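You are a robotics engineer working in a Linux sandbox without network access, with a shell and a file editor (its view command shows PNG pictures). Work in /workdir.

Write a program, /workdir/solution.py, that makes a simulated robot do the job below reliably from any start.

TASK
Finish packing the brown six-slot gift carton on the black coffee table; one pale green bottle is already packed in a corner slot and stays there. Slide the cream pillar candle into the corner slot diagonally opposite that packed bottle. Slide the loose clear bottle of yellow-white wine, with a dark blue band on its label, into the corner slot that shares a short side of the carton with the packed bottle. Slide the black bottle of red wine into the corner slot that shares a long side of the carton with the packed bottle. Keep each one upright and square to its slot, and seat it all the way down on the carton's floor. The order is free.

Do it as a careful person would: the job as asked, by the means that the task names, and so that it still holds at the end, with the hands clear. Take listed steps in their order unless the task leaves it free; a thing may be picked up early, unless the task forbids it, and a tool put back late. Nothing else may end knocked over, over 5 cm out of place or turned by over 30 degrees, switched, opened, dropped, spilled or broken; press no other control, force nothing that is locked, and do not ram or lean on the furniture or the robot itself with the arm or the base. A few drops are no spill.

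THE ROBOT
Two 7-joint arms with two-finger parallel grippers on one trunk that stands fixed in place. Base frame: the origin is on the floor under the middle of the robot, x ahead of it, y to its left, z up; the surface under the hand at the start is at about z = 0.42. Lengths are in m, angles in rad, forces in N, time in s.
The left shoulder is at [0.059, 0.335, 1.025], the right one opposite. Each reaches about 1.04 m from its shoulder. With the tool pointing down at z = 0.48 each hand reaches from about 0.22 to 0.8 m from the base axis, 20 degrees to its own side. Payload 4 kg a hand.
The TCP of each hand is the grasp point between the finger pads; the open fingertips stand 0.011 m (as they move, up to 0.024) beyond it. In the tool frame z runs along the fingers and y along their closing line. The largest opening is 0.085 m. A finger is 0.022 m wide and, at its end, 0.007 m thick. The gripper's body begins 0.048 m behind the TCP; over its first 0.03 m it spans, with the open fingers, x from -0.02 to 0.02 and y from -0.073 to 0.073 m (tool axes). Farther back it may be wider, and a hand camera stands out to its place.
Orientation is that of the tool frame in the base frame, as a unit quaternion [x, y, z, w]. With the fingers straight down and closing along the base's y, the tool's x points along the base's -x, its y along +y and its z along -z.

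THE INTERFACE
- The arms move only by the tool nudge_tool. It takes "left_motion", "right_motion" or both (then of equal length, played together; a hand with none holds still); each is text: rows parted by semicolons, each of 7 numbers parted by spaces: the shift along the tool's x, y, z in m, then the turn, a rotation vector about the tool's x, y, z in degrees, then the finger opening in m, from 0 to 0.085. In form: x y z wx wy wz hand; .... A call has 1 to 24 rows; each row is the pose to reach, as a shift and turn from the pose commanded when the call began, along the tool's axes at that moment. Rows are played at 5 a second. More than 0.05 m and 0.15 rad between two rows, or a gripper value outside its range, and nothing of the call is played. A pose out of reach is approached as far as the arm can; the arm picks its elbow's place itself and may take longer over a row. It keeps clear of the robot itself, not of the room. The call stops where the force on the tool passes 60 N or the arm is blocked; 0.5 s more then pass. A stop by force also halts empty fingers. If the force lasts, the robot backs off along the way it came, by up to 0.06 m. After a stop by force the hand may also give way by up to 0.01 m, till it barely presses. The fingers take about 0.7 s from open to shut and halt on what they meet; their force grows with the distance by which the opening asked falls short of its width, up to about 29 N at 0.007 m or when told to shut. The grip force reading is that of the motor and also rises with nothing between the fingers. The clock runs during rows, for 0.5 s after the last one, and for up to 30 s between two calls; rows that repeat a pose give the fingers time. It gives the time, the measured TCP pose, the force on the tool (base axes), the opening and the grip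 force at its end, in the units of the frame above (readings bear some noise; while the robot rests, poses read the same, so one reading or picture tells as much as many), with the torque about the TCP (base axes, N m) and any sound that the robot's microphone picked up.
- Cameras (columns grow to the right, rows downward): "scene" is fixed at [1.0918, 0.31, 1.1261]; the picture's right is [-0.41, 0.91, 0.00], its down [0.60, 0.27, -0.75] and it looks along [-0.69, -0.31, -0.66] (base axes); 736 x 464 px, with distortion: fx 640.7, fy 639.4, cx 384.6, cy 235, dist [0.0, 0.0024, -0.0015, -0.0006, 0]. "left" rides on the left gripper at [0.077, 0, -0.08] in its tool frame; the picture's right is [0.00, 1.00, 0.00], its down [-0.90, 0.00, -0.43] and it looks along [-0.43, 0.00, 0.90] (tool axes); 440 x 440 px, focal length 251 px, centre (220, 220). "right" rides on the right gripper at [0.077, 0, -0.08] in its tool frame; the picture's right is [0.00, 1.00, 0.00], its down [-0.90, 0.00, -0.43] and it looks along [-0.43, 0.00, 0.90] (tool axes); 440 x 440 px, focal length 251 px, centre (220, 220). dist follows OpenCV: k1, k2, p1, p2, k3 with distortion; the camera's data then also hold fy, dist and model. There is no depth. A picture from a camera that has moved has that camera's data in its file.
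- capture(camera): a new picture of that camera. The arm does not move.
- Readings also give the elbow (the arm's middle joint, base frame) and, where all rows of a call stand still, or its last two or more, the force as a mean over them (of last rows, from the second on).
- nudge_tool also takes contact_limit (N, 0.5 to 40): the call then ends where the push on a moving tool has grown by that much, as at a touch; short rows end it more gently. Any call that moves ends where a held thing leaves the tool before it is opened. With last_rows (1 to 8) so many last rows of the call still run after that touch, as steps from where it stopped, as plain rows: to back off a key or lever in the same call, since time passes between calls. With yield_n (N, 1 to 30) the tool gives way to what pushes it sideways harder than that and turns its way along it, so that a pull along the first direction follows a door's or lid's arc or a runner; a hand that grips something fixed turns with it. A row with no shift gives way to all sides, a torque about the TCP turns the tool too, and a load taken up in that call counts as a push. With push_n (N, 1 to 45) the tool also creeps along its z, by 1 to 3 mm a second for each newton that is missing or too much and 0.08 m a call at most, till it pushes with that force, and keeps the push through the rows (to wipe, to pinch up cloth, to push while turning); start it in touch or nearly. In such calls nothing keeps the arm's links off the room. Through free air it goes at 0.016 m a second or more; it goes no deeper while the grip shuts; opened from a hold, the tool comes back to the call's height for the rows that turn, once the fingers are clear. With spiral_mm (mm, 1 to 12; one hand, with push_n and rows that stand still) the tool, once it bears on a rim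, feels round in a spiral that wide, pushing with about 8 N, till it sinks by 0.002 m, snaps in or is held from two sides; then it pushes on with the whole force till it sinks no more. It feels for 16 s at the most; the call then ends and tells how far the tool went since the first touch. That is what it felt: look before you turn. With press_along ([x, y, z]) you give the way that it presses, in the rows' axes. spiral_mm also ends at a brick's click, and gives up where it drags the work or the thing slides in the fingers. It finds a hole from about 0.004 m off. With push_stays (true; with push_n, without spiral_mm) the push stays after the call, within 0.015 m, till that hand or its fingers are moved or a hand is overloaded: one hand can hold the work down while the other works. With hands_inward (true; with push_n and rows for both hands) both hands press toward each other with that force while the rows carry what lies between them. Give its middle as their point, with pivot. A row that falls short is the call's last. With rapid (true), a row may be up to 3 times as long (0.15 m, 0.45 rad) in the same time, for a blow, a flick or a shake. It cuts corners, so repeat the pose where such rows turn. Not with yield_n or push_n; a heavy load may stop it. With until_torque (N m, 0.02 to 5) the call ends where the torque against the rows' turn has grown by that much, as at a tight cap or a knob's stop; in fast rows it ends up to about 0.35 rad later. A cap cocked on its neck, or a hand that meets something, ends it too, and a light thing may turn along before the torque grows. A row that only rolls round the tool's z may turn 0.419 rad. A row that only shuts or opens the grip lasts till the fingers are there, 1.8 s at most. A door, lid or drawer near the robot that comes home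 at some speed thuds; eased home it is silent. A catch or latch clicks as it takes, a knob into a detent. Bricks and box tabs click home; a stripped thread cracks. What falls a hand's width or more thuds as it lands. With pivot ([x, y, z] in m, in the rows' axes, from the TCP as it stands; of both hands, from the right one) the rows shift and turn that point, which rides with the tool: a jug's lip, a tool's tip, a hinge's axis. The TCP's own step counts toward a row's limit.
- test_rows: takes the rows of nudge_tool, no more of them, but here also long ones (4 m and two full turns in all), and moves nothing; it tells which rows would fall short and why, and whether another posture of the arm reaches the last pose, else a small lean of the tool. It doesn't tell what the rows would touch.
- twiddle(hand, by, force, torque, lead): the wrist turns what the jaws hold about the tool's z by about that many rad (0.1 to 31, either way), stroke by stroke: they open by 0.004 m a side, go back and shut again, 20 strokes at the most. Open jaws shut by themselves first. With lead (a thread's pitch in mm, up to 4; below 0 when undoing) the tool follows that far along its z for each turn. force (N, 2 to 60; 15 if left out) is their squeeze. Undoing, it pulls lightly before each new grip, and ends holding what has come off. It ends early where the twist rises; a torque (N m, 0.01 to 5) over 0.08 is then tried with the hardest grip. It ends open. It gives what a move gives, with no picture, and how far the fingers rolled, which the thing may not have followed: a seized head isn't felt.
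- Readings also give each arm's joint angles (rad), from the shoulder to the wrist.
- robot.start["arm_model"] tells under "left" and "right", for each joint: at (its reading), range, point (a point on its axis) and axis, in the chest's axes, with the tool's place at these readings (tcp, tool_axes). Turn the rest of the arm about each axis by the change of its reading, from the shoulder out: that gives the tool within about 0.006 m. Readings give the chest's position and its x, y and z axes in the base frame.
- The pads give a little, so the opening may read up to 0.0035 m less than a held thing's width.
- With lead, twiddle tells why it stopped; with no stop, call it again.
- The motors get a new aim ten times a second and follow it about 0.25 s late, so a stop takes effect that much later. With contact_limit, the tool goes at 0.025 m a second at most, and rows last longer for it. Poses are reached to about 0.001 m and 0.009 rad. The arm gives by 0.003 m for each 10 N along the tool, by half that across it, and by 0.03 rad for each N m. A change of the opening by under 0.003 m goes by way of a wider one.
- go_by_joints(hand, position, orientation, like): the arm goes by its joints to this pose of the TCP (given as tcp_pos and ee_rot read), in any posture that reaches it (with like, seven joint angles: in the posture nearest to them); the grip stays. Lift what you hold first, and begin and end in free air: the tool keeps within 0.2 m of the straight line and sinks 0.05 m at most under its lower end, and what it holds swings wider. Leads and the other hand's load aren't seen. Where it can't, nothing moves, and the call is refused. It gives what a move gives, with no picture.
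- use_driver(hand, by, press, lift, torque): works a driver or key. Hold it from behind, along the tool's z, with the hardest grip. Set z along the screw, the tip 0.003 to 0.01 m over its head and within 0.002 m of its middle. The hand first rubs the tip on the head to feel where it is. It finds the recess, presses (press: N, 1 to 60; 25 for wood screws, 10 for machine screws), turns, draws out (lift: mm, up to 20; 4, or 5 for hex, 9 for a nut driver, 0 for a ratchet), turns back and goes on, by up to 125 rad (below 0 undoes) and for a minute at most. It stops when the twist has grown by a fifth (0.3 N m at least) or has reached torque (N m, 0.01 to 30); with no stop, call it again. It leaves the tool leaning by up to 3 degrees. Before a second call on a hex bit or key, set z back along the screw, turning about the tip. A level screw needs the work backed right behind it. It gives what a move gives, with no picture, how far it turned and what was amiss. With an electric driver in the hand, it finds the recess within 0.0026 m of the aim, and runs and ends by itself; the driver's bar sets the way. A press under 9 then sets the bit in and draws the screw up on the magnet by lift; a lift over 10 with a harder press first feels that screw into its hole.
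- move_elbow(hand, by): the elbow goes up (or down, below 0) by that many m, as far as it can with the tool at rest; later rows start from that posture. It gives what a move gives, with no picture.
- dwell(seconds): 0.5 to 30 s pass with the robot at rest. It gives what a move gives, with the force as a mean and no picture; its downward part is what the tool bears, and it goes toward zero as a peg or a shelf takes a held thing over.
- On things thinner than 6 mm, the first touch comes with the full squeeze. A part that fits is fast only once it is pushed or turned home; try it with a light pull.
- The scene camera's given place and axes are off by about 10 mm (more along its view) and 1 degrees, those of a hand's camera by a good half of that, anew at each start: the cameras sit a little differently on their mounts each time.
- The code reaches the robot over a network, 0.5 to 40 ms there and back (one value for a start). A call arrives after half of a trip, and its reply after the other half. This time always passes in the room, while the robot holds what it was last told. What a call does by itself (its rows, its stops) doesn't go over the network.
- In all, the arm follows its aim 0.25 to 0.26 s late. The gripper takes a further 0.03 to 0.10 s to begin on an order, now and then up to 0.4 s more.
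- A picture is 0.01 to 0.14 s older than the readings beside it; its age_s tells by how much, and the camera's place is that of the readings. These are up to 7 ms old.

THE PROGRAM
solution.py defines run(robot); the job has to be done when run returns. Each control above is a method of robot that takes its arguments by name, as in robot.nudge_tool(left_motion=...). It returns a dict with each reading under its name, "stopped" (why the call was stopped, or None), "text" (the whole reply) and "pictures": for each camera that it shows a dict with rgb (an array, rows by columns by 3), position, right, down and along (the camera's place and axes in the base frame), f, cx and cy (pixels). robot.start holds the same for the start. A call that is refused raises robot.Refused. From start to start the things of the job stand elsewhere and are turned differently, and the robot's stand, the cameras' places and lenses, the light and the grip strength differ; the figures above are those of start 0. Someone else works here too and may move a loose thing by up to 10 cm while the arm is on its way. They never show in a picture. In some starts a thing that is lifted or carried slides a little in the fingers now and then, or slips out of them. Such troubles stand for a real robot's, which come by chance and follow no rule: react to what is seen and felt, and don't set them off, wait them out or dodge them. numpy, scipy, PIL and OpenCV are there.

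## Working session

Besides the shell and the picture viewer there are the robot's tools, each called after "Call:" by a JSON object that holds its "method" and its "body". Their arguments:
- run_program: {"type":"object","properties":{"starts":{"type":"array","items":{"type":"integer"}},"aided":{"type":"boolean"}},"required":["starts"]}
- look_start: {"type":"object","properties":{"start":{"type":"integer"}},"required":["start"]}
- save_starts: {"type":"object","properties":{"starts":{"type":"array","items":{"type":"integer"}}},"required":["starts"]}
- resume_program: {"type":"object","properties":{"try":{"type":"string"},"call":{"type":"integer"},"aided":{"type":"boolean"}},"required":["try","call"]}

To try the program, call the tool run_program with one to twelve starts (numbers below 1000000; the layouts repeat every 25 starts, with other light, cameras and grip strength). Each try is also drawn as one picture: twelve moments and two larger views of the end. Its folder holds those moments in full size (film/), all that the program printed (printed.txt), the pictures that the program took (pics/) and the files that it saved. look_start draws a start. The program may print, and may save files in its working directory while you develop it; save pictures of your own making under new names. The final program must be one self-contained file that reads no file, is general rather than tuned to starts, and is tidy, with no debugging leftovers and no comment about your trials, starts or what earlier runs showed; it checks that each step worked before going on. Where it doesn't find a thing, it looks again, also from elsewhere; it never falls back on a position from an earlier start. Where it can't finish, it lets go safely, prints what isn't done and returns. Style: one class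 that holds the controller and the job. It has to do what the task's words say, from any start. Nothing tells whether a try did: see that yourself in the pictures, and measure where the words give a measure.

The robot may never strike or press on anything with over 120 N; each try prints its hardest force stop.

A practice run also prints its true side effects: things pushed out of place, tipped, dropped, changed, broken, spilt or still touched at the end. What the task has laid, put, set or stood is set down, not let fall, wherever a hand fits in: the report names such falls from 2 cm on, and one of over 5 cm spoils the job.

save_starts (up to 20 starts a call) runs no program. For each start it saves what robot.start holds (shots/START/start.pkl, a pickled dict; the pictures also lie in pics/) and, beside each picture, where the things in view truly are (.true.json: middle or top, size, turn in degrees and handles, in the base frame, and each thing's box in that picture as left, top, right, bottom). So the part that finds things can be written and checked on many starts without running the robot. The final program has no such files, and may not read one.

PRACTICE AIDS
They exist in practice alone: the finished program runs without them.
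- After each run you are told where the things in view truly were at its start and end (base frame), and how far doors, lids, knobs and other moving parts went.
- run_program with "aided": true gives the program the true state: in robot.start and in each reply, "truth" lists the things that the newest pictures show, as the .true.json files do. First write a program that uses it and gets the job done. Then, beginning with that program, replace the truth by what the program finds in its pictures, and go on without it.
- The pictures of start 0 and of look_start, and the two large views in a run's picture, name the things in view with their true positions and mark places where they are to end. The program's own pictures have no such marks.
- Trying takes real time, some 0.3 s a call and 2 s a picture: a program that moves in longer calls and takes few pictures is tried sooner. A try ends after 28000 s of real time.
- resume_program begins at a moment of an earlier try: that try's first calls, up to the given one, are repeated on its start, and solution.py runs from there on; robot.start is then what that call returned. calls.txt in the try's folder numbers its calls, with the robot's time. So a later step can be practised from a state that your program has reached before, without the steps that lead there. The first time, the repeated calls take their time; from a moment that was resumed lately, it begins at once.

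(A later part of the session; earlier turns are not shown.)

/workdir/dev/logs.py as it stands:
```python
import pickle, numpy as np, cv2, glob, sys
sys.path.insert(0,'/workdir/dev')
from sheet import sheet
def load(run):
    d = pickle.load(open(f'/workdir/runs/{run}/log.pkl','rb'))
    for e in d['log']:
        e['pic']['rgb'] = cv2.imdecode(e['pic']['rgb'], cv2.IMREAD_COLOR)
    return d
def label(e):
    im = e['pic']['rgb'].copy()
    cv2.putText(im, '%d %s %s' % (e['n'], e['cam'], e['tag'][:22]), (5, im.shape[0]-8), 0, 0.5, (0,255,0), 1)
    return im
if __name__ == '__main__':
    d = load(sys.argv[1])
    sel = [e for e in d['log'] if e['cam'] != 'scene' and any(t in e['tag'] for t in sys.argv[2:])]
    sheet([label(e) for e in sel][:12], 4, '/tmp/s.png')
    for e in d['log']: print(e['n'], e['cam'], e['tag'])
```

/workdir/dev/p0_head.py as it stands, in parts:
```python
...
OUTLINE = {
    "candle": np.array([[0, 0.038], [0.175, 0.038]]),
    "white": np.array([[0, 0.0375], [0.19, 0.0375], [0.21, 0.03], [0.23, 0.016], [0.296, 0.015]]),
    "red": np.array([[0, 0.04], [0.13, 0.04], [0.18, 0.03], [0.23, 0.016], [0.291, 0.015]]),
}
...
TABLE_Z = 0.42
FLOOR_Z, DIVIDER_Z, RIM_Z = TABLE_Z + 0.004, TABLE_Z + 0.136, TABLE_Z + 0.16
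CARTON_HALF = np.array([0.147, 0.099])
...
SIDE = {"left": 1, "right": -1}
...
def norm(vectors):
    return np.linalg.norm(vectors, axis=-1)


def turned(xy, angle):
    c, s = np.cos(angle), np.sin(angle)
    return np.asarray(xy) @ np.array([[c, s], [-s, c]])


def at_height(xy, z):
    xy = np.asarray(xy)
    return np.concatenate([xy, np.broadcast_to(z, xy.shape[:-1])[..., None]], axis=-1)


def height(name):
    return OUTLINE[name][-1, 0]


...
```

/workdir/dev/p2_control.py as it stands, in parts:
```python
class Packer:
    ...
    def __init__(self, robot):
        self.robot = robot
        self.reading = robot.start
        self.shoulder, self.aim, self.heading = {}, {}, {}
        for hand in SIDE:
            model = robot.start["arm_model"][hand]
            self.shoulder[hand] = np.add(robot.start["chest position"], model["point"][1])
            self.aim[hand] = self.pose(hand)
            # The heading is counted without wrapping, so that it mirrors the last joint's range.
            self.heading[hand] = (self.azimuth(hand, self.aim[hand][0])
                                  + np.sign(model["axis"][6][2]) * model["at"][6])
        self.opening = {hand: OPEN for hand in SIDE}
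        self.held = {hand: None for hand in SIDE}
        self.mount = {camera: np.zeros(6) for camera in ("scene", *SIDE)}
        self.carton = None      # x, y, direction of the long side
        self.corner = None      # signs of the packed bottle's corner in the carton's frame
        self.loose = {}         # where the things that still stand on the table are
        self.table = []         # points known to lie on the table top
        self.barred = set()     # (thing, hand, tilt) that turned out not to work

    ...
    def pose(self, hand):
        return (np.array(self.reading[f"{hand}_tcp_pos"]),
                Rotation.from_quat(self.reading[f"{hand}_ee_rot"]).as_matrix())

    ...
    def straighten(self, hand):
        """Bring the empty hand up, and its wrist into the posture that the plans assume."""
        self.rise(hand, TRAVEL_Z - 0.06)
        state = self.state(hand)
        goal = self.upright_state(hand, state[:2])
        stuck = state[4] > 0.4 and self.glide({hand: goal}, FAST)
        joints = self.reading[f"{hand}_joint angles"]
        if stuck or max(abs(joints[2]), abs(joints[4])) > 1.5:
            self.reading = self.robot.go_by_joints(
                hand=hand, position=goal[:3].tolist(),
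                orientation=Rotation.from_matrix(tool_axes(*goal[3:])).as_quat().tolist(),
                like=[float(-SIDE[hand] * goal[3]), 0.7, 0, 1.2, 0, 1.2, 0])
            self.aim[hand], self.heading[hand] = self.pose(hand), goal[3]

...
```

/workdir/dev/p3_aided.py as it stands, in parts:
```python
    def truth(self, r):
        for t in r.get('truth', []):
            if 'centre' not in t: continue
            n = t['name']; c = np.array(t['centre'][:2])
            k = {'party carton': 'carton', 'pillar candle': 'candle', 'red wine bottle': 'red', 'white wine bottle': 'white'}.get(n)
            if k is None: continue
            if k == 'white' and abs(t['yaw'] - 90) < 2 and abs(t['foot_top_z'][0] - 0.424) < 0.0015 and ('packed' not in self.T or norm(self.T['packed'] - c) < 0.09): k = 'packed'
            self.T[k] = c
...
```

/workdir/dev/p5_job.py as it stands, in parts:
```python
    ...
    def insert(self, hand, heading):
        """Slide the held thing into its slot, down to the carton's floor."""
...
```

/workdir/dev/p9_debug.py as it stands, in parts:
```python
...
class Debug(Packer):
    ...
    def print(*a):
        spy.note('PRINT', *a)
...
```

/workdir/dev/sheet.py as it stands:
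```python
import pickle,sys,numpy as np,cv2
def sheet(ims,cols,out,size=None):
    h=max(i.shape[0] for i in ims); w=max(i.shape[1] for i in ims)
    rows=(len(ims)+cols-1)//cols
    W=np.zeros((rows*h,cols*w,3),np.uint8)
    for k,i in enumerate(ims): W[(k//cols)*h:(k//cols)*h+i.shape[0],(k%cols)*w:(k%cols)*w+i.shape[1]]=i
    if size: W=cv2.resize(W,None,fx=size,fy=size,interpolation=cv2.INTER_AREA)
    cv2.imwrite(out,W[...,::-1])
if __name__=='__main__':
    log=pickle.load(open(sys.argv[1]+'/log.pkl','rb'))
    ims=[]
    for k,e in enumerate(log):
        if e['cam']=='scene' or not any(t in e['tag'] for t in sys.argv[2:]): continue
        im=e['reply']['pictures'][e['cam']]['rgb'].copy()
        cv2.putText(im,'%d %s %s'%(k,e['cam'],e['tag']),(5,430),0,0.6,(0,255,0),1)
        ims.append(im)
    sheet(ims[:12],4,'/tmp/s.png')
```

```bash
cd /workdir && cat > dev/p1_vision.py <<'EOF'


# ---------------------------------------------------------------- pictures
# A view is a hand camera's picture. Its "mount" is how that camera sits off its given place
# (a shift and a turn along its own axes); all views of one camera share that array.

def camera_frame(view, mount):
    axes = np.array([view["right"], view["down"], view["along"]])
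    return view["position"] + mount[:3] @ axes, Rotation.from_rotvec(mount[3:]).as_matrix() @ axes


def project(view, points):
    place, axes = camera_frame(view, view["mount"])
    rays = (points - place) @ axes.T
    return view["f"] * rays[..., :2] / np.maximum(rays[..., 2:], 1e-3) + [view["cx"], view["cy"]]


def colours(view, points):
    pixels = np.float32(project(view, points)).reshape(len(points), -1, 2)
    found = cv2.remap(np.float32(view["rgb"]), pixels, None, cv2.INTER_LINEAR,
                      borderMode=cv2.BORDER_REPLICATE)
    return found.reshape(points.shape)


def in_sight(view, points, feet=()):
    """Which points the picture shows clear of the fingers and of things, given as (name, foot)."""
    column, row = np.moveaxis(project(view, points) - [view["cx"], view["cy"]], -1, 0) / view["f"]
    clear = (np.abs(column) < np.where(row < 0.14, 0.83, 0.32)) & (row > -0.83) & (row < 0.72)
    place = camera_frame(view, view["mount"])[0]
    for name, foot in feet:
        levels = np.linspace(0, height(name), 16)
        share = np.clip((foot[2] + levels - place[2]) / (points[..., 2:] - place[2]), 0, 1)
        passing = place[:2] + share[..., None] * (points[..., None, :2] - place[:2])
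        inside = norm(passing - foot[:2]) < np.interp(levels, *OUTLINE[name].T) + 0.005
        clear &= ~(inside & (share < 1)).any(axis=-1)
    return clear


def grid_around(xy, half, step):
    x, y = (np.arange(-size, size + step / 2, step) for size in np.broadcast_to(half, 2))
    return np.stack(np.meshgrid(x, y, indexing="ij"), axis=-1) + xy


def carton_edges(carton):
    """Middles and normals of short pieces of the top edges of the walls and dividers."""
    pieces = []
    for axis, dividers in enumerate(([-PITCH / 2, PITCH / 2], [0])):
        wall, length = CARTON_HALF[axis] - CARD / 2, PITCH * (2 + axis)
        lines = [(-wall, RIM_Z), (wall, RIM_Z)] + [(across, DIVIDER_Z) for across in dividers]
        pieces += [(*np.roll([across, along], axis), z, axis) for across, z in lines
                   for along in np.arange(PITCH / 8, length, PITCH / 4) - length / 2]
    pieces = np.array(pieces)
    axis = pieces[:, 3].astype(int)
    return (at_height(carton[:2] + turned(pieces[:, :2], carton[2]), pieces[:, 2]),
            at_height(turned(np.eye(2)[axis], carton[2]), 0), axis)


def search_carton(views):
    """Rough pose of the grid of thin bright lines that walls and dividers make from above."""
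    step = 0.003
    grid = grid_around(*WORK_AREA, step)
    lines = {}
    for z in (RIM_Z, DIVIDER_Z):
        total, count = 0, 0
        for view in views:
            red = np.log(colours(view, at_height(grid, z))[..., 0] + 30)
            ridge = np.clip(red - ndimage.grey_opening(red, size=5), 0, 0.3)
            seen = in_sight(view, at_height(grid, z))
            total = total + seen * (ndimage.gaussian_filter(ridge, 1) - ndimage.gaussian_filter(ridge, 5))
            count = count + seen
        lines[z] = np.float32(total / np.maximum(count, 2))
    best = (-np.inf, None)
    for turn in np.radians(np.arange(0, 180, 2)):
        middles = carton_edges(np.array([0, 0, turn]))[0]
        score = 0
        for z, picture in lines.items():
            pattern = np.zeros((121, 121), np.float32)
            pattern[tuple(np.rint(middles[middles[:, 2] == z, :2] / step + 60).astype(int).T)] = 1
            score = score + cv2.filter2D(picture, -1, pattern, borderType=cv2.BORDER_CONSTANT)
        if score.max() > best[0]:
            best = (score.max(), np.array([*grid.reshape(-1, 2)[score.argmax()], turn]))
    return best


def sight_edges(view, carton, feet=()):
    """Which pieces of the carton's edges the view shows, and the rays to them in its own axes."""
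    middles, normals, axis = carton_edges(carton)
    step = 0.00025
    offsets = np.arange(-0.036, 0.036, step)
    across = middles[:, None] + offsets[:, None] * normals[:, None]
    along = np.cross(normals, [0, 0, 1])[:, None, None] * np.linspace(-0.008, 0.008, 7)[:, None]
    profiles = colours(view, across[:, :, None] + along)[..., 0].mean(axis=2)
    slopes = ndimage.gaussian_filter1d(profiles, 0.0008 / step, order=1)
    # An edge is brighter than what lies on either side of it.
    half = round(CARD / 2 / step)
    sides = np.maximum([np.roll(slopes, half, axis=1), -np.roll(slopes, -half, axis=1)], 0)
    strength = np.sqrt(sides + 0.2).sum(axis=0)
    seen = in_sight(view, middles, feet)
    for parallel in (axis == 0, axis == 1):
        votes = ndimage.gaussian_filter1d(strength[parallel & seen].sum(axis=0), 0.001 / step)
        strength[parallel] *= np.abs(offsets - offsets[votes.argmax()]) < 0.006
    found = across[np.arange(len(across)), strength.argmax(axis=1)]
    place, axes = camera_frame(view, view["mount"])
    return seen, (found[seen] - place) @ axes.T


def edge_misses(view, mount, edges, seen, rays):
    """By how much the rays miss their pieces of the carton's edges."""
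    place, axes = camera_frame(view, mount)
    middles, normals, rays = edges[0][seen], edges[1][seen], rays @ axes
    hits = place + rays * (middles[:, 2:] - place[2]) / rays[:, 2:]
    return ((hits - middles) * normals).sum(axis=1)
EOF
cat > dev/off.py <<'EOF'
import sys, glob, time, pickle, os
sys.path.insert(0,'/workdir/dev')
from logs import load, sheet, label
exec(open('/workdir/dev/p0_head.py').read())
if 'PITCH' not in globals(): PITCH=0.096; CARD=0.003; WORK_AREA=(np.array([0.6,0.0]),np.array([0.42,0.54]))
exec(open('/workdir/dev/p1_vision.py').read())
np.set_printoptions(precision=2, suppress=True, linewidth=200)
RUNS=[p.split('/')[-2] for p in sorted(glob.glob('/workdir/runs/00[89]*/log.pkl'))]
def views_of(d):
    mount={h:np.zeros(6) for h in SIDE}
    V=[]
    for e in d['log']:
        if e['cam']=='scene': continue
        V.append(dict(e['pic'],hand=e['cam'],mount=mount[e['cam']],e=e))
    return V,mount
def true_carton(d):
    for T in [d['start']['truth']]+[e['truth'] for e in d['log']]:
        for t in T:
            if t['name']=='party carton': return np.array([*t['centre'][:2],np.radians(t['yaw'])])
def fit(views,carton,mount,hands,rounds=3):
    for _ in range(rounds):
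        S=[sight_edges(v,carton) for v in views]
        def res(p):
            m=dict(mount,**dict(zip(hands,p[3:].reshape(-1,6)))); E=carton_edges(p[:3])
            r=np.concatenate([edge_misses(v,m[v['hand']],E,*s) for v,s in zip(views,S)])
            return np.r_[r/0.0007, (p[3:].reshape(-1,6)/[0.01,0.01,0.01,0.02,0.02,0.02]).ravel()]
        p=np.r_[carton,np.ravel([mount[h] for h in hands])]
        p=least_squares(res,p,loss='soft_l1',x_scale=0.01).x
        o=least_squares(res,p,loss='cauchy',x_scale=0.01); p=o.x
        carton=p[:3]
        for h,m in zip(hands,p[3:].reshape(-1,6)): mount[h][:]=m
    r=o.fun[:len(o.fun)-6*len(hands)]*0.7
    return carton,r
EOF
cat > /tmp/t1.py <<'EOF'
exec(open('/workdir/dev/off.py').read())
for run in RUNS:
    d=load(run); V,mount=views_of(d); T=true_carton(d)
    t=time.time(); s,c=search_carton(V[:3]); t1=time.time()-t
    s2,c2=search_carton(V[6:9])
    t=time.time(); c3,r=fit(V[:12],c,mount,list(SIDE)); t2=time.time()-t
    print(run,'%.2f'%s,(c-T)*[1000,1000,57.3],'%.2f'%s2,(c2-T)*[1000,1000,57.3],'fit',(c3-T)*[1000,1000,57.3],'n',len(r),'med %.2f in %.2f'%(np.median(abs(r)),np.mean(abs(r)<1.5)),'t %.1f %.1f'%(t1,t2))
    print('      ',*[mount[h]*[1000,1000,1000,57.3,57.3,57.3] for h in SIDE])
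EOF
python /tmp/t1.py
```

```text
008_start0 3.94 [0. 0. 0.] 7.61 [ 6. 12.  0.] fit [-0.08  0.13  0.02] n 796 med 0.55 in 0.90 t 0.8 1.5
       [ 7.69 -0.49  2.37  0.29 -0.19 -0.41] [ 3.63  0.44 -9.35 -0.06 -0.14  1.19]
008_start1 8.55 [2. 1. 0.] 7.34 [5. 4. 0.] fit [0.56 0.61 0.07] n 768 med 0.53 in 0.86 t 0.7 1.1
       [ 4.68  0.08  2.99 -0.06  0.37 -0.43] [-4.12  2.   -0.73  0.02 -0.47  0.3 ]
008_start3 7.53 [-4.  3.  0.] 6.05 [-1.  3.  0.] fit [ 0.07 -0.48  0.17] n 781 med 0.50 in 0.81 t 0.7 0.9
       [ 7.14 -2.92 -8.54  0.43  0.43  0.31] [ 2.29 -1.31  3.74 -0.38  0.08 -0.16]
008_start5 6.58 [4. 3. 0.] 6.12 [-5.  3.  0.] fit [ 0.89 -0.8  -0.1 ] n 749 med 0.49 in 0.87 t 0.7 0.9
       [-6.75 -0.94 -7.59 -0.31 -0.31 -0.42] [ 1.96  0.79 -7.12  0.04  0.22 -0.78]
008_start6 7.57 [-6. -2.  0.] 7.14 [ 3. 13.  0.] fit [ 0.26  0.33 -0.02] n 789 med 0.49 in 0.87 t 0.8 0.8
       [10.16 -2.62 -5.63  0.49 -0.23  0.15] [ 0.   -2.41 -7.51 -0.2   0.22 -0.33]
008_start7 8.06 [ 3. -1.  0.] 7.26 [6. 5. 0.] fit [0.8  0.15 0.  ] n 787 med 0.50 in 0.85 t 0.8 0.9
       [-0.27  2.05 -0.19  0.16 -0.43 -0.5 ] [-2.85  2.91  1.6  -0.13 -0.23  0.22]
009_start10 7.77 [-3.  6.  0.] 7.44 [6. 0. 0.] fit [ 1.87 -0.21  0.07] n 775 med 0.51 in 0.85 t 0.8 0.8
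       [-2.89  0.83 -4.04  0.22 -0.09 -0.18] [ 0.26 -2.3  -4.94 -0.36 -0.44 -0.45]
009_start12 6.88 [14.  7.  0.] 6.76 [-1.  4.  0.] fit [0.29 0.34 0.03] n 746 med 0.49 in 0.92 t 0.8 0.9
       [ 2.29  2.7  -1.97 -0.39 -0.11  0.23] [ 4.13  9.3   2.37  0.15 -0.27  0.3 ]
009_start14 7.75 [1. 6. 0.] 6.30 [10. -6.  0.] fit [ 0.25 -0.72 -0.18] n 717 med 0.53 in 0.88 t 0.8 0.9
       [1.92 8.32 4.96 0.02 0.52 0.11] [ 1.78 -0.77  8.04 -0.19 -0.29  0.01]
009_start25 8.36 [9. 0. 0.] 6.48 [ 9. -6.  0.] fit [ 0.53  0.01 -0.07] n 788 med 0.52 in 0.84 t 0.7 1.3
       [-1.36  4.89  4.46  0.13  0.68 -0.26] [-0.35  0.41  5.04  0.56  0.    0.31]
009_start26 8.80 [-4. 10.  0.] 6.99 [ 5. 10.  0.] fit [ 1.55 -0.45  0.02] n 768 med 0.52 in 0.78 t 0.7 0.8
       [ 1.65  5.44  3.95 -0.27 -0.64 -0.3 ] [ 7.44 -5.56 -4.51 -0.1  -0.16 -0.16]
009_start36 7.92 [-4.  4.  0.] 5.67 [ 2. 10.  0.] fit [ 0.93 -0.87 -0.08] n 737 med 0.49 in 0.93 t 0.7 0.8
       [  5.45   3.48 -14.52   0.38   0.11   0.44] [ 3.56 -2.52 -3.71 -0.12 -0.03  0.02]
009_start8 6.98 [ 1. -5.  0.] 7.04 [7. 4. 0.] fit [0.5  1.29 0.02] n 785 med 0.53 in 0.88 t 0.7 0.9
       [ 1.7   3.19 -2.79  0.06  0.33 -0.57] [ 2.56  1.64 -6.59 -0.07  0.79  0.01]
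009_start9 6.86 [1. 3. 0.] 6.50 [-11.   0.   0.] fit [-0.    0.09 -0.05] n 788 med 0.50 in 0.87 t 0.7 0.8
       [ -0.83  -6.66 -15.13  -0.08   0.25  -0.2 ] [ 6.21  0.59 -9.25  0.17  0.28  0.08]
```

```bash
cd /workdir && cat > /tmp/t2.py <<'EOF'
exec(open('/workdir/dev/off.py').read())
ims=[]
for run in RUNS:
    d=load(run); V,mount=views_of(d); T=true_carton(d); V=V[:12]
    c,r=fit(V,T,mount,list(SIDE))
    S=[sight_edges(v,c) for v in V]
    def res(p):
        m=dict(zip(SIDE,p[3:15].reshape(-1,6))); M,N,A=carton_edges(p[:3])
        sg=np.sign(np.round(((M[:,:2]-p[:2])*N[:,:2]).sum(1),3)); rim=M[:,2]==RIM_Z
        M=M+N*(sg*(rim*np.where(A==0,p[15],p[16])))[:,None]; M[~rim,2]+=p[17]
        r=np.concatenate([edge_misses(v,m[v['hand']],(M,N),s[0],s[1]*[1,1,1+p[18]]) for v,s in zip(V,S)])
        return np.r_[r/0.0005]
    p=np.r_[c,mount['left'],mount['right'],0,0,0,0]
    o=least_squares(res,p,loss='cauchy',x_scale=0.01); p=o.x
    print(run,(p[:3]-T)*[1000,1000,57.3],p[15:]*1000,'med %.2f'%np.median(abs(o.fun*0.5)), p[[5,11]]*1000)
    if len(ims)<8:
        for v in (V[4],V[10]):
            g=grid_around(c[:2],np.array([0.125,0.17]),0.0008)
            im=np.uint8(colours(v,at_height(g,RIM_Z))).copy()
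            seen,rays=sight_edges(v,c); pl,ax=camera_frame(v,v['mount']); R=rays@ax; H=pl+R*(RIM_Z-pl[2])/R[:,2:]
            mis=edge_misses(v,v['mount'],carton_edges(c),seen,rays)
            for h,m in zip(H,mis):
                ij=(h[:2]-g[0,0])/0.0008; cv2.circle(im,(int(round(ij[1])),int(round(ij[0]))),1,(0,255,0) if abs(m)<0.0015 else (0,100,255),-1)
            ims.append(im)
sheet(ims,4,'/tmp/s.png')
EOF
python /tmp/t2.py
```

```text
008_start0 [0.22 0.43 0.02] [-0.25 -0.37  4.61 -5.04] med 0.28 [ 4.58 -7.15]
008_start1 [0.78 1.48 0.04] [-0.54 -0.49  4.87 -2.81] med 0.29 [5.19 0.69]
008_start3 [ 0.08 -0.78  0.14] [ 0.24  0.17  4.31 -3.05] med 0.35 [-7.57  4.27]
008_start5 [ 0.84 -0.71 -0.02] [ 0.12 -0.1   4.2  -0.97] med 0.35 [-7.92 -7.42]
008_start6 [ 0.33  0.56 -0.03] [-0.47 -0.53  4.57 -0.84] med 0.32 [-4.08 -5.91]
008_start7 [ 0.99 -0.14 -0.03] [-0.18 -0.24  5.09  0.52] med 0.26 [-0.34  1.7 ]
009_start10 [ 1.99 -0.38  0.09] [-0.32 -0.36  5.02 -0.63] med 0.33 [-3.18 -3.88]
009_start12 [-0.04  0.65  0.04] [-0.43 -0.37  4.79  1.36] med 0.26 [-1.17  2.21]
009_start14 [-0.05 -0.95 -0.08] [-0.29 -0.01  3.88  5.5 ] med 0.36 [1.53 5.29]
009_start25 [ 0.78  0.27 -0.02] [-0.2  -0.27  5.14 -2.86] med 0.29 [5.84 5.83]
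009_start26 [ 1.3  -0.23  0.04] [-0.38 -0.29  4.23 -2.58] med 0.36 [ 5.76 -2.88]
009_start36 [ 0.82 -0.39 -0.02] [ 0.09 -0.25  3.23 -0.25] med 0.26 [-14.48  -3.25]
009_start8 [0.14 1.73 0.02] [-0.44 -0.36  4.74 -1.67] med 0.27 [-1.6  -5.36]
009_start9 [ 0.04  0.49 -0.09] [-0.19 -0.06  4.69  2.9 ] med 0.32 [-16.02 -10.89]
```

View /tmp/s.png

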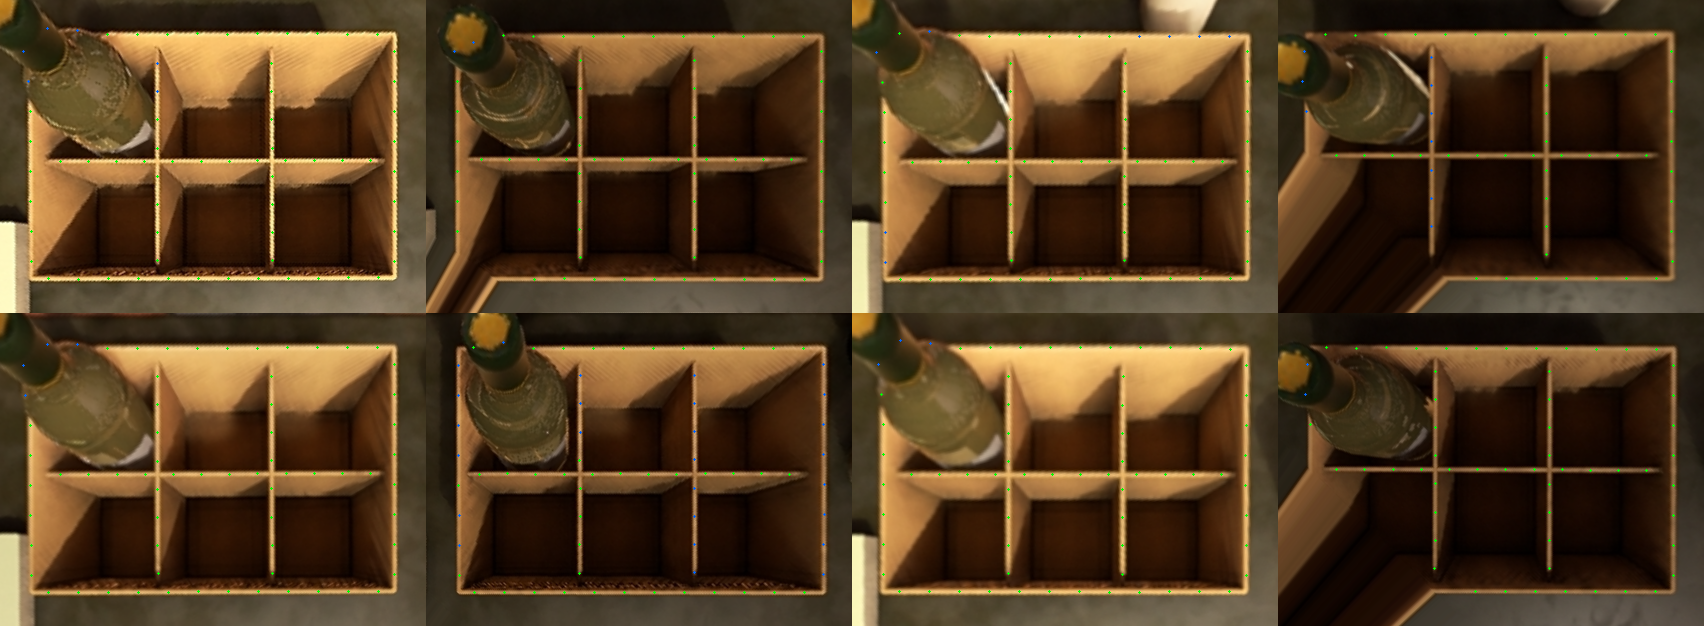

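```bash
cd /workdir && sed -i 's/TABLE_Z + 0.136/TABLE_Z + 0.14/' dev/p0_head.py && cat > /tmp/t3.py <<'EOF'
exec(open('/workdir/dev/off.py').read())
for run in ['008_start3','009_start10','009_start26','009_start8']:
    d=load(run); V,mount=views_of(d); T=true_carton(d); V=V[:12]
    c,r=fit(V,T,mount,list(SIDE)); print(run,(c-T)*1000)
    for v in V:
        seen,rays=sight_edges(v,c); E=carton_edges(c); mis=edge_misses(v,v['mount'],E,seen,rays)*1000; A=E[2][seen]
        rd=v['e']['reading']; h=v['hand']; R=Rotation.from_quat(rd[h+'_ee_rot']).as_matrix()
        dp=(v['position']-(rd[h+'_tcp_pos']+R@[0.077,0,-0.08]))*1000
        print('  ',h,v['age_s'],'miss %.2f %.2f'%(np.median(mis[A==0]),np.median(mis[A==1])),dp@R, np.degrees(np.array(v['right'])@R)[[0,2]], np.degrees(np.arcsin(np.array(v['along'])@R[:,0])).round(2))
EOF
python /tmp/t3.py
```

```text
008_start3 [ 0.08 -0.66  2.66]
   right 0.126 miss 0.48 -0.01 [-0.15  0.89 -0.47] [ 0.1  -0.05] -25.52
   right 0.123 miss -0.01 -0.38 [-0.12  1.12 -0.49] [ 0.05 -0.03] -25.49
   right 0.131 miss -1.01 0.50 [-0.18  1.27 -0.15] [ 0.06 -0.05] -25.56
   right 0.107 miss -0.27 -0.00 [ 0.77  0.47 -0.4 ] [-0.03 -0.18] -25.51
   right 0.133 miss -0.25 -0.01 [-0.61  0.7  -0.23] [ 0.12 -0.13] -25.58
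   right 0.126 miss -0.47 0.24 [-1.06 -0.45 -0.53] [0.13 0.06] -25.48
   left 0.109 miss 0.53 0.01 [-0.23 -0.5  -0.03] [ 0.14 -0.06] -25.53
   left 0.126 miss -0.07 -0.25 [-0.13 -0.69 -0.47] [ 0.08 -0.03] -25.47
   left 0.111 miss -1.01 2.99 [ 0.04 -0.45 -0.15] [ 0.08 -0.13] -25.58
   left 0.119 miss 1.03 -0.01 [ 0.29 -0.33 -0.16] [0.05 0.03] -25.52
   left 0.135 miss 2.12 -0.03 [-0.83 -0.43  0.16] [ 0.02 -0.02] -25.45
   left 0.128 miss 1.68 0.01 [-0.68  0.58 -0.04] [0.06 0.02] -25.44
009_start10 [ 1.84 -0.01  1.57]
   right 0.097 miss 0.23 0.00 [ 1.36  0.7  -0.04] [0.03 0.03] -25.53
   right 0.112 miss 0.02 -0.50 [1.45 0.76 0.02] [0.05 0.07] -25.44
   right 0.118 miss -0.26 0.31 [ 1.47  0.79 -0.41] [0.05 0.1 ] -25.48
   right 0.119 miss -0.03 -0.31 [ 0.98 -0.75 -0.81] [0.04 0.05] -25.45
   right 0.091 miss -0.28 -0.27 [ 0.95  1.07 -0.74] [0.12 0.06] -25.49
   right 0.095 miss -1.22 0.02 [-1.5   0.56 -0.47] [ 0.12 -0.06] -25.55
   left 0.119 miss -0.26 -0.52 [-1.07 -0.17 -0.15] [0.08 0.03] -25.39
   left 0.091 miss 0.53 0.25 [-0.53 -0.25 -0.93] [0.04 0.05] -25.42
   left 0.096 miss 0.44 1.00 [-0.78 -0.42 -0.25] [0.15 0.07] -25.47
   left 0.118 miss 0.97 0.25 [-0.53 -0.53 -0.16] [0.08 0.  ] -25.36
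   left 0.089 miss -0.04 0.97 [-0.72  0.14 -0.16] [0.09 0.01] -25.46
   left 0.104 miss 0.26 3.72 [ 0.1   0.41 -0.14] [ 0.11 -0.03] -25.47
009_start26 [ 1.42 -0.37  0.63]
   right 0.123 miss 0.15 0.25 [-0.58 -1.29 -0.2 ] [-0.02 -0.06] -25.43
   right 0.137 miss 0.24 -0.25 [-0.37 -1.09 -0.67] [-0.03 -0.02] -25.44
   right 0.109 miss -0.46 -0.02 [-0.64 -0.76 -0.89] [0.01 0.04] -25.39
   right 0.115 miss 0.26 3.97 [-1.41  0.33 -0.62] [0.01 0.05] -25.49
   right 0.115 miss 0.25 -0.00 [-0.32 -1.34 -0.38] [-0.09  0.04] -25.47
   right 0.125 miss 3.75 0.01 [ 1.36 -0.52 -0.55] [ 0.05 -0.12] -25.5
   left 0.14 miss 0.03 0.50 [ 0.31  0.4  -0.39] [-0.05 -0.04] -25.46
   left 0.121 miss -0.46 -2.86 [0.31 0.43 0.17] [-0.07 -0.04] -25.39
   left 0.126 miss -0.22 0.00 [ 0.41  0.54 -0.06] [ 0.01 -0.07] -25.46
   left 0.129 miss 0.27 -0.25 [-0.46  0.72 -0.1 ] [ 0.09 -0.06] -25.36
   left 0.139 miss -0.00 0.48 [ 0.79 -0.04 -0.11] [-0.02 -0.  ] -25.46
   left 0.126 miss -0.51 -0.51 [-0.01 -0.63  0.01] [-0.04  0.01] -25.52
009_start8 [0.23 1.55 0.55]
   right 0.046 miss 0.27 0.13 [-0.76 -1.34 -0.42] [0.01 0.05] -25.39
   right 0.046 miss 0.24 0.00 [-0.47 -0.99 -0.42] [-0.01  0.08] -25.38
   right 0.046 miss -0.22 -0.25 [-0.69 -1.   -0.67] [-0.01  0.08] -25.39
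   right 0.03 miss 0.50 0.24 [-1.6   0.35 -0.59] [0.07 0.09] -25.5
   right 0.025 miss 0.03 0.05 [-0.04 -1.11 -0.19] [-0.03  0.06] -25.52
   right 0.054 miss 0.48 0.23 [ 1.37 -0.09 -0.12] [ 0.02 -0.07] -25.57
   left 0.038 miss -0.47 0.01 [0.35 0.17 0.22] [0.01 0.01] -25.42
   left 0.052 miss 0.06 -1.52 [0.2  0.44 0.02] [-0.05  0.11] -25.47
   left 0.042 miss 0.25 0.49 [ 0.21 -0.07  0.08] [0.03 0.03] -25.46
   left 0.027 miss -2.73 -0.04 [-0.65  0.65 -0.23] [0.03 0.02] -25.35
   left 0.046 miss -0.27 -0.02 [ 0.49  0.32 -0.3 ] [-0.04  0.15] -25.42
   left 0.041 miss -0.27 -1.94 [ 0.07 -0.61  0.07] [0.02 0.01] -25.57
```

```bash
cd /workdir && cat > /tmp/t4.py <<'EOF'
exec(open('/workdir/dev/off.py').read())
for run in ['009_start10','009_start26','009_start8','008_start6']:
    d=load(run); V,mount=views_of(d); T=true_carton(d); V=V[:12]
    c,r=fit(V,T,mount,list(SIDE)); print(run,(c-T)*1000)
    for v in V:
        s=sight_edges(v,T); E=carton_edges(T)
        f=lambda m: edge_misses(v,m,E,*s)/0.0005
        m=least_squares(f,v['mount'],loss='soft_l1',x_scale=0.01).x
        o=least_squares(f,m,loss='cauchy',x_scale=0.01); m=o.x
        g=lambda p: edge_misses(v,v['mount'],carton_edges(p),*s)/0.0005
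        o2=least_squares(g,T,loss='soft_l1',x_scale=0.01)
        g=lambda p: edge_misses(v,0*v['mount'],carton_edges(p),*s)/0.0005
        o3=least_squares(g,T,loss='soft_l1',x_scale=0.01)
        print('  ',v['hand'][0],m*[1000,1000,1000,57.3,57.3,57.3],'med %.2f'%np.median(abs(o.fun*.5)),' carton',(o2.x-T)*[1000,1000,57.3],'med %.2f'%np.median(abs(o2.fun*.5)),' raw',(o3.x-T)*[1000,1000,57.3], np.array(v['e']['reading'][v['hand']+'_joint angles']))
EOF
python /tmp/t4.py
```

```text
009_start10 [ 1.84 -0.01  1.57]
   r [ 6.88  0.9  -3.24 -0.47  0.15 -0.36] med 0.22  carton [1.94 0.22 0.13] med 0.29  raw [-5.93  5.71  0.4 ] [ 0.3   0.27  0.05  1.44  0.01  1.34 -0.26]
   r [-5.29 -3.21 -4.76 -0.06 -0.9  -0.34] med 0.42  carton [ 2.1  -0.01 -0.  ] med 0.46  raw [-3.28  3.74  0.47] [ 0.42  0.56  0.11  1.07  0.08  1.15 -0.36]
   r [-11.37  -0.07  -0.86  -0.56  -1.38  -1.01] med 0.23  carton [ 1.63 -0.24  0.27] med 0.22  raw [-5.28  6.55  0.52] [ 0.76  0.43  0.04  1.22  0.08  1.38 -0.73]
   r [ 0.48 -0.44 -4.07 -0.46 -0.62 -0.69] med 0.15  carton [ 2.18 -0.17  0.14] med 0.22  raw [3.94 6.52 0.39] [ 0.59  0.68  0.29  1.48 -0.22  1.   -1.51]
   r [ 0.62  0.8  -3.83 -0.5  -0.18 -0.5 ] med 0.16  carton [ 2.18 -0.38  0.13] med 0.20  raw [-4.78  0.55  0.38] [ 0.34  0.69 -0.15  1.47  0.12  0.99 -0.08]
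   r [-1.06 -3.37 -6.93 -0.38 -0.42 -0.56] med 0.19  carton [ 2.01 -1.35  0.08] med 0.20  raw [ 1.65 -8.48  0.32] [ 0.1   0.77 -0.58  1.45  0.45  1.06  1.36]
   l [ 2.54  3.83 -8.54  0.33  0.49  0.03] med 0.11  carton [ 2.45 -0.33  0.01] med 0.33  raw [5.28 0.84 0.05] [ 0.14  0.28 -0.16  1.44  0.08  1.33 -0.32]
   l [-8.23  2.24  4.37  0.34 -0.78 -0.06] med 0.16  carton [ 1.42  0.63 -0.01] med 0.35  raw [ 6.07 -0.23  0.09] [ 0.3   0.56 -0.11  1.06  0.23  1.16 -0.45]
   l [ 2.44 13.15 -3.52 -0.75  0.33  0.03] med 0.27  carton [1.   0.42 0.05] med 0.29  raw [ 3.22 -0.12  0.13] [ 0.63  0.44 -0.17  1.21  0.18  1.4  -0.8 ]
   l [-3.16  3.78 -2.6   0.06 -0.04 -0.12] med 0.12  carton [ 1.6   0.81 -0.  ] med 0.16  raw [3.95 1.1  0.15] [ 0.75  0.98  0.03  0.84 -0.03  1.32 -1.68]
   l [-2.3   1.01 -3.92  0.37 -0.12 -0.15] med 0.18  carton [ 0.93 -0.13 -0.01] med 0.15  raw [ 0.86 -2.73  0.06] [ 0.64  1.   -0.29  0.85  0.26  1.33 -0.12]
   l [-2.07  3.49 -3.75  0.1   0.16 -0.05] med 0.17  carton [-1.83  0.17 -0.  ] med 0.16  raw [-4.59  0.28  0.12] [ 0.53  1.05 -0.63  0.85  0.55  1.37  1.45]
009_start26 [ 1.42 -0.37  0.63]
   r [10.41 -5.82 -4.62  0.06  0.17 -0.14] med 0.20  carton [ 1.07 -0.2   0.21] med 0.29  raw [-7.07  9.    0.23] [ 0.24  0.27 -0.02  1.44  0.03  1.34 -0.26]
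   r [11.23  0.7  -5.18 -0.49  0.19 -0.17] med 0.22  carton [ 1.6  -0.22  0.02] med 0.23  raw [-4.56  8.79  0.11] [ 0.36  0.56  0.01  1.07  0.14  1.14 -0.39]
   r [10.45  7.34 -1.77 -1.15  0.2  -0.04] med 0.29  carton [ 1.51 -0.69  0.14] med 0.30  raw [-6.48  9.69  0.18] [ 0.71  0.44 -0.05  1.2   0.13  1.4  -0.77]
   r [ 4.44 -5.81 -4.52 -0.07 -0.23 -0.05] med 0.16  carton [-2.54 -0.22 -0.1 ] med 0.15  raw [ 4.61  8.3  -0.06] [ 0.42  0.8   0.25  1.24 -0.2   1.12 -1.55]
   r [ 5.84  0.55 -2.99 -0.8  -0.28 -0.22] med 0.17  carton [ 1.35 -0.21  0.  ] med 0.21  raw [-8.18  5.79  0.05] [ 0.21  0.81 -0.16  1.23  0.13  1.11 -0.08]
   r [ 4.93 -0.42 -2.81 -0.49 -0.15 -0.1 ] med 0.08  carton [1.35 3.32 0.01] med 0.18  raw [-3.62 -6.95  0.08] [ 0.02  0.87 -0.56  1.23  0.46  1.16  1.4 ]
   l [ 2.22  6.91 -1.77  0.   -0.54 -0.09] med 0.13  carton [ 0.88 -0.36 -0.26] med 0.24  raw [ 4.6  11.71 -0.05] [ 0.1   0.29 -0.23  1.43  0.1   1.34 -0.34]
   l [ 2.02  6.58 -0.85 -0.02 -0.46 -0.46] med 0.23  carton [ 4.28 -0.75 -0.04] med 0.34  raw [8.91 7.64 0.45] [ 0.27  0.57 -0.17  1.06  0.27  1.16 -0.46]
   l [ 2.63 13.55  3.83 -0.77 -0.63 -0.07] med 0.21  carton [ 1.44 -0.46 -0.21] med 0.24  raw [ 5.    9.8  -0.16] [ 0.58  0.45 -0.26  1.2   0.23  1.41 -0.83]
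   l [-0.46  5.14  3.19 -0.1  -0.61 -0.72] med 0.14  carton [ 1.72 -0.13  0.34] med 0.12  raw [-0.82  7.62  0.38] [ 0.7   0.99 -0.04  0.82  0.03  1.33 -1.71]
   l [ 2.29  6.12  3.84 -0.17 -0.64 -0.22] med 0.19  carton [ 1.02 -0.44 -0.09] med 0.21  raw [ 9.11  1.27 -0.07] [ 0.59  1.02 -0.38  0.82  0.33  1.35 -0.15]
   l [ 3.18  4.    2.89 -0.14 -0.71 -0.22] med 0.21  carton [ 1.95 -0.88 -0.06] med 0.32  raw [ 3.01 -9.06  0.1 ] [ 0.5   1.07 -0.69  0.82  0.6   1.4   1.43]
009_start8 [0.23 1.55 0.55]
   r [ 1.93  7.64 -8.   -0.49  0.61 -0.13] med 0.23  carton [0.05 1.7  0.06] med 0.26  raw [-1.91 -5.86  0.34] [ 0.31  0.27  0.07  1.44  0.    1.34 -0.24]
   r [ 0.59 18.04 -9.12 -1.51  0.46 -0.07] med 0.13  carton [0.17 1.78 0.14] med 0.27  raw [ 2.48 -5.1  -0.  ] [ 0.41  0.55  0.09  1.08  0.09  1.13 -0.36]
   r [ 9.04  9.03 -7.25 -0.6   1.29  0.21] med 0.21  carton [0.71 1.28 0.04] med 0.28  raw [-0.56 -3.63  0.27] [ 0.76  0.43  0.03  1.21  0.09  1.39 -0.74]
   r [ 3.76  1.45 -7.39 -0.22  0.89  0.05] med 0.08  carton [-0.    2.04  0.01] med 0.05  raw [-2.96  1.28  0.23] [ 0.56  0.8   0.28  1.25 -0.22  1.12 -1.54]
   r [ 5.97  5.69 -6.2  -0.46  1.06  0.1 ] med 0.09  carton [0.11 1.6  0.01] med 0.13  raw [ 1.06 -1.45  0.16] [ 0.35  0.8  -0.14  1.23  0.11  1.11 -0.07]
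   r [ 1.99  1.72 -6.98  0.22  0.89  0.03] med 0.12  carton [0.07 2.03 0.01] med 0.08  raw [2.53 3.11 0.29] [ 0.15  0.86 -0.54  1.24  0.44  1.16  1.42]
   l [-0.96 -0.1  -3.14  0.36 -0.01 -0.79] med 0.14  carton [0.32 1.14 0.05] med 0.16  raw [6.5  3.97 0.76] [ 0.15  0.28 -0.16  1.43  0.08  1.34 -0.31]
   l [-2.75 14.1   1.68 -0.68 -0.31 -0.5 ] med 0.17  carton [1.67 1.52 0.19] med 0.40  raw [ 8.71 -0.45  0.74] [ 0.3   0.56 -0.11  1.07  0.23  1.15 -0.45]
   l [ 7.73 16.99 -3.36 -1.06  0.69 -0.35] med 0.23  carton [-0.21  1.88 -0.03] med 0.30  raw [3.48 3.34 0.6 ] [ 0.64  0.45 -0.16  1.2   0.18  1.4  -0.8 ]
   l [ 2.62 -3.67 -4.92  1.1   0.59 -0.5 ] med 0.17  carton [ 0.34 -1.1   0.  ] med 0.19  raw [1.94 2.62 0.69] [ 0.69  0.99  0.05  0.82 -0.04  1.33 -1.67]
   l [ 0.19  2.83 -3.86  0.23  0.01 -0.65] med 0.13  carton [ 0.23  1.1  -0.02] med 0.20  raw [ 3.33 -0.9   0.63] [ 0.58  1.01 -0.27  0.82  0.24  1.34 -0.1 ]
   l [ 2.24  3.85 -4.18 -0.15  0.33 -0.53] med 0.17  carton [ 2.13  1.21 -0.02] med 0.21  raw [-0.99 -1.39  0.62] [ 0.48  1.05 -0.6   0.82  0.53  1.38  1.47]
008_start6 [ 0.25  0.25 -0.25]
   r [-2.27 -0.3  -9.39 -0.23  0.   -0.56] med 0.19  carton [0.4  0.38 0.12] med 0.21  raw [-7.39 -2.95  0.52] [ 0.18  0.28 -0.11  1.43  0.06  1.34 -0.29]
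   r [-0.39 -7.08 -6.66  0.22  0.19 -0.23] med 0.35  carton [-0.13  0.37  0.08] med 0.45  raw [-3.19 -4.15  0.5 ] [ 0.33  0.55 -0.07  1.07  0.2   1.15 -0.43]
   r [-3.45 -0.05 -8.7  -0.32 -0.05 -0.49] med 0.16  carton [ 0.42 -0.07  0.02] med 0.21  raw [-5.99 -1.12  0.43] [ 0.66  0.44 -0.12  1.2   0.16  1.4  -0.78]
   r [-1.91 -2.79 -7.23 -0.03  0.   -0.44] med 0.17  carton [ 0.23 -0.77  0.01] med 0.25  raw [-3.21  3.74  0.43] [ 0.63  0.77  0.12  1.3  -0.09  1.08 -1.63]
   r [-0.89 -2.01 -7.48 -0.24  0.17 -0.4 ] med 0.18  carton [ 0.1  -0.44  0.02] med 0.21  raw [-4.13 -4.66  0.42] [ 0.4   0.8  -0.33  1.28  0.27  1.1  -0.17]
   r [-0.52 -6.8  -8.2   0.39  0.09 -0.4 ] med 0.18  carton [-0.09 -0.48 -0.06] med 0.23  raw [ 3.96 -4.21  0.37] [ 0.22  0.89 -0.72  1.28  0.58  1.18  1.32]
   l [ 17.68  -4.88 -12.07   0.97   0.46   0.43] med 0.20  carton [ 0.54  0.02 -0.03] med 0.28  raw [ 0.71 14.28 -0.35] [ 0.12  0.28 -0.19  1.43  0.08  1.34 -0.32]
   l [24.89 -7.36 -8.51  0.89  1.05  0.13] med 0.26  carton [ 0.09  0.26 -0.21] med 0.52  raw [ 5.15 14.56 -0.52] [ 0.27  0.56 -0.18  1.07  0.27  1.16 -0.46]
   l [13.3   4.87 -5.81 -0.13 -0.04  0.24] med 0.21  carton [ 0.13  0.56 -0.01] med 0.33  raw [ 1.16 12.94 -0.27] [ 0.6   0.45 -0.23  1.2   0.21  1.41 -0.83]
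   l [12.75 -1.93 -5.76  0.63  0.08  0.42] med 0.18  carton [ 0.67  0.89 -0.12] med 0.21  raw [-9.51  6.4  -0.31] [ 0.63  0.83  0.01  1.16 -0.01  1.15 -1.68]
   l [ 9.71 -3.65 -6.24  0.71 -0.43  0.16] med 0.15  carton [ 0.22  0.68 -0.1 ] med 0.17  raw [ 6.91  9.86 -0.41] [ 0.44  0.87 -0.4   1.16  0.33  1.17 -0.2 ]
   l [11.33 -2.47 -6.65  0.4  -0.01  0.31] med 0.18  carton [ 0.32  1.61 -0.05] med 0.19  raw [ 8.19 -6.64 -0.22] [ 0.29  0.96 -0.78  1.16  0.65  1.26  1.31]
```

```bash
cd /workdir && cat > /tmp/t5.py <<'EOF'
exec(open('/workdir/dev/off.py').read())
for run in RUNS:
    d=load(run); VV,mount=views_of(d); T=true_carton(d); V=VV[:12]
    for h in SIDE:
        W=[v for v in V if v['hand']==h]
        c,r=fit(W,T,mount,[h])
        per=[]
        for v in W:
            s=sight_edges(v,c); g=lambda p: edge_misses(v,v['mount'],carton_edges(p),*s)/0.0005
            per.append(norm(least_squares(g,c,loss='soft_l1',x_scale=0.01).x[:2]-c[:2])*1000)
        A=[];b=[];A2=[];b2=[]
        for v in VV:
            if v['hand']!=h: continue
            rd=v['e']['reading']; R=Rotation.from_quat(rd[h+'_ee_rot']).as_matrix()
            A.append(np.c_[np.eye(3),R]); b.append(v['position']-rd[h+'_tcp_pos']-R@[0.077,0,-0.08])
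            C=np.array([v['right'],v['down'],v['along']]); N=np.array([[0,1,0],[-0.9029,0,-0.43],[-0.43,0,0.9029]])
            b2.append(Rotation.from_matrix(C.T@N@R.T).as_rotvec(degrees=True))
        A=np.vstack(A); b=np.concatenate(b)*1000; x=np.linalg.lstsq(A,b,rcond=0.02)[0]
        print(run,h[0],'carton',(c-T)*[1000,1000,57.3],'per view max %.1f'%max(per),'cam-reading base',x[:3],'tool',x[3:],'rms %.2f'%np.std(b-A@x),'rot',np.mean(b2,0),np.std(b2,0))
EOF
python /tmp/t5.py
```

```text
008_start0 l carton [ 0.52  0.42 -0.03] per view max 0.3 cam-reading base [ 0.3   0.45 -0.01] tool [-0.13 -0.05 -0.07] rms 0.17 rot [-0.01  0.06 -0.02] [0.04 0.04 0.05]
008_start0 r carton [-1.08 -0.69  0.18] per view max 0.9 cam-reading base [-0.81 -0.82  0.68] tool [0.05 0.1  0.27] rms 0.19 rot [-0.03  0.07 -0.03] [0.06 0.04 0.04]
008_start1 l carton [ 0.21 -0.72  0.03] per view max 0.3 cam-reading base [-0.2  -0.76 -0.41] tool [ 0.11  0.05 -0.5 ] rms 0.16 rot [-0.    0.06  0.04] [0.04 0.06 0.03]
008_start1 r carton [0.74 1.75 0.01] per view max 0.5 cam-reading base [0.57 1.51 0.8 ] tool [-0.07  0.06  0.19] rms 0.16 rot [-0.05  0.03  0.04] [0.03 0.04 0.05]
008_start3 l carton [ 0.25  0.71 -0.06] per view max 3.2 cam-reading base [-0.05  0.67  0.04] tool [-0.05  0.05 -0.03] rms 0.15 rot [-0.06  0.06  0.05] [0.03 0.04 0.05]
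008_start3 r carton [-0.01 -1.05  0.27] per view max 0.9 cam-reading base [-0.02 -0.99  0.25] tool [-0.17  0.06 -0.15] rms 0.13 rot [-0.08  0.05  0.07] [0.05 0.05 0.05]
008_start5 l carton [1.17 0.39 0.08] per view max 0.6 cam-reading base [-0.07  0.7   0.02] tool [-0.04  0.04 -0.09] rms 0.16 rot [-0.06 -0.05  0.11] [0.04 0.04 0.06]
008_start5 r carton [ 0.65 -1.32  0.07] per view max 0.2 cam-reading base [-0.2  -1.29  0.08] tool [ 0.14  0.03 -0.36] rms 0.14 rot [-0.06 -0.03  0.12] [0.05 0.05 0.04]
008_start6 l carton [ 0.49  1.13 -0.09] per view max 0.3 cam-reading base [0.01 0.71 0.04] tool [-0.1   0.04 -0.09] rms 0.17 rot [ 0.02 -0.01  0.07] [0.05 0.04 0.04]
008_start6 r carton [ 0.07 -0.6   0.08] per view max 0.3 cam-reading base [-0.22 -1.22  0.48] tool [-0.15  0.17 -0.09] rms 0.13 rot [-0.    0.01  0.06] [0.03 0.05 0.04]
008_start7 l carton [-0.35  0.98 -0.09] per view max 0.6 cam-reading base [-0.58  0.35  0.3 ] tool [-0.03 -0.06  0.2 ] rms 0.19 rot [ 0.04  0.04 -0.06] [0.04 0.05 0.06]
008_start7 r carton [ 1.19 -0.19  0.02] per view max 0.2 cam-reading base [ 0.9  -0.91  0.55] tool [0.08 0.   0.05] rms 0.18 rot [ 0.03  0.04 -0.07] [0.05 0.05 0.06]
009_start10 l carton [ 0.12  0.77 -0.33] per view max 2.8 cam-reading base [-0.64  0.12  0.49] tool [-0.27 -0.1   0.3 ] rms 0.17 rot [ 0.05 -0.03  0.11] [0.04 0.04 0.04]
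009_start10 r carton [ 2.2  -0.63  0.18] per view max 0.4 cam-reading base [ 1.32 -0.63  0.83] tool [-0.04  0.11  0.21] rms 0.20 rot [ 0.03 -0.02  0.09] [0.06 0.05 0.05]
009_start12 l carton [-0.14  0.89  0.03] per view max 0.7 cam-reading base [-0.49  0.47 -0.4 ] tool [ 0.11 -0.02 -0.5 ] rms 0.13 rot [ 0.03  0.04 -0.02] [0.04 0.03 0.05]
009_start12 r carton [ 0.63 -0.27  0.01] per view max 0.4 cam-reading base [ 0.53 -0.86  1.23] tool [2.12 0.04 1.84] rms 0.16 rot [ 0.04  0.06 -0.02] [0.03 0.05 0.05]
009_start14 l carton [ 0.69  0.7  -0.04] per view max 0.4 cam-reading base [-0.    0.76  0.23] tool [0.47 0.01 0.42] rms 0.14 rot [ 0.   -0.02 -0.03] [0.04 0.02 0.06]
009_start14 r carton [-0.16 -1.26 -0.04] per view max 1.0 cam-reading base [-0.4  -1.59  0.33] tool [-0.01 -0.04 -0.21] rms 0.16 rot [-0.02  0.03 -0.03] [0.04 0.03 0.04]
009_start25 l carton [ 1.    0.43 -0.08] per view max 0.8 cam-reading base [ 0.35  0.58 -0.19] tool [ 0.01  0.03 -0.19] rms 0.16 rot [ 0.02  0.01 -0.01] [0.04 0.05 0.05]
009_start25 r carton [-0.77 -0.96  0.03] per view max 0.4 cam-reading base [-1.05 -1.03  0.74] tool [0.   0.08 0.22] rms 0.13 rot [-0.03 -0.   -0.01] [0.05 0.03 0.03]
009_start26 l carton [ 1.53 -0.74 -0.1 ] per view max 2.6 cam-reading base [ 0.46 -0.56 -0.02] tool [-0.08 -0.06 -0.15] rms 0.12 rot [-0.01 -0.04 -0.02] [0.04 0.04 0.05]
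009_start26 r carton [-0.31  1.44  0.08] per view max 0.4 cam-reading base [-0.76  1.06  0.89] tool [-0.05 -0.07  0.38] rms 0.18 rot [-0.03 -0.05 -0.01] [0.05 0.05 0.04]
009_start36 l carton [0.87 0.25 0.03] per view max 0.7 cam-reading base [-0.22  0.66  0.51] tool [-0.18  0.01  0.4 ] rms 0.16 rot [-0.01 -0.02 -0.01] [0.06 0.04 0.03]
009_start36 r carton [ 0.97 -1.3   0.  ] per view max 0.3 cam-reading base [ 0.27 -1.34  0.53] tool [-0.03  0.04  0.04] rms 0.19 rot [-0.03 -0.03 -0.  ] [0.04 0.04 0.04]
009_start8 l carton [ 1.11  0.23 -0.02] per view max 0.9 cam-reading base [ 0.31 -0.57  0.58] tool [-0.14 -0.14  0.54] rms 0.17 rot [ 0.08 -0.04 -0.01] [0.04 0.05 0.03]
009_start8 r carton [0.1  1.98 0.03] per view max 0.5 cam-reading base [-0.67  1.17  0.47] tool [-0.11  0.1   0.09] rms 0.14 rot [ 0.04 -0.07  0.  ] [0.03 0.05 0.05]
009_start9 l carton [ 0.29  0.83 -0.15] per view max 1.5 cam-reading base [ 0.11  0.58 -0.11] tool [-0.04  0.01 -0.18] rms 0.14 rot [-0.01  0.07 -0.02] [0.05 0.05 0.04]
009_start9 r carton [-0.26 -0.85  0.03] per view max 0.3 cam-reading base [-0.19 -1.18  0.34] tool [-0.08 -0.08 -0.06] rms 0.12 rot [-0.03  0.07 -0.03] [0.03 0.03 0.03]
```

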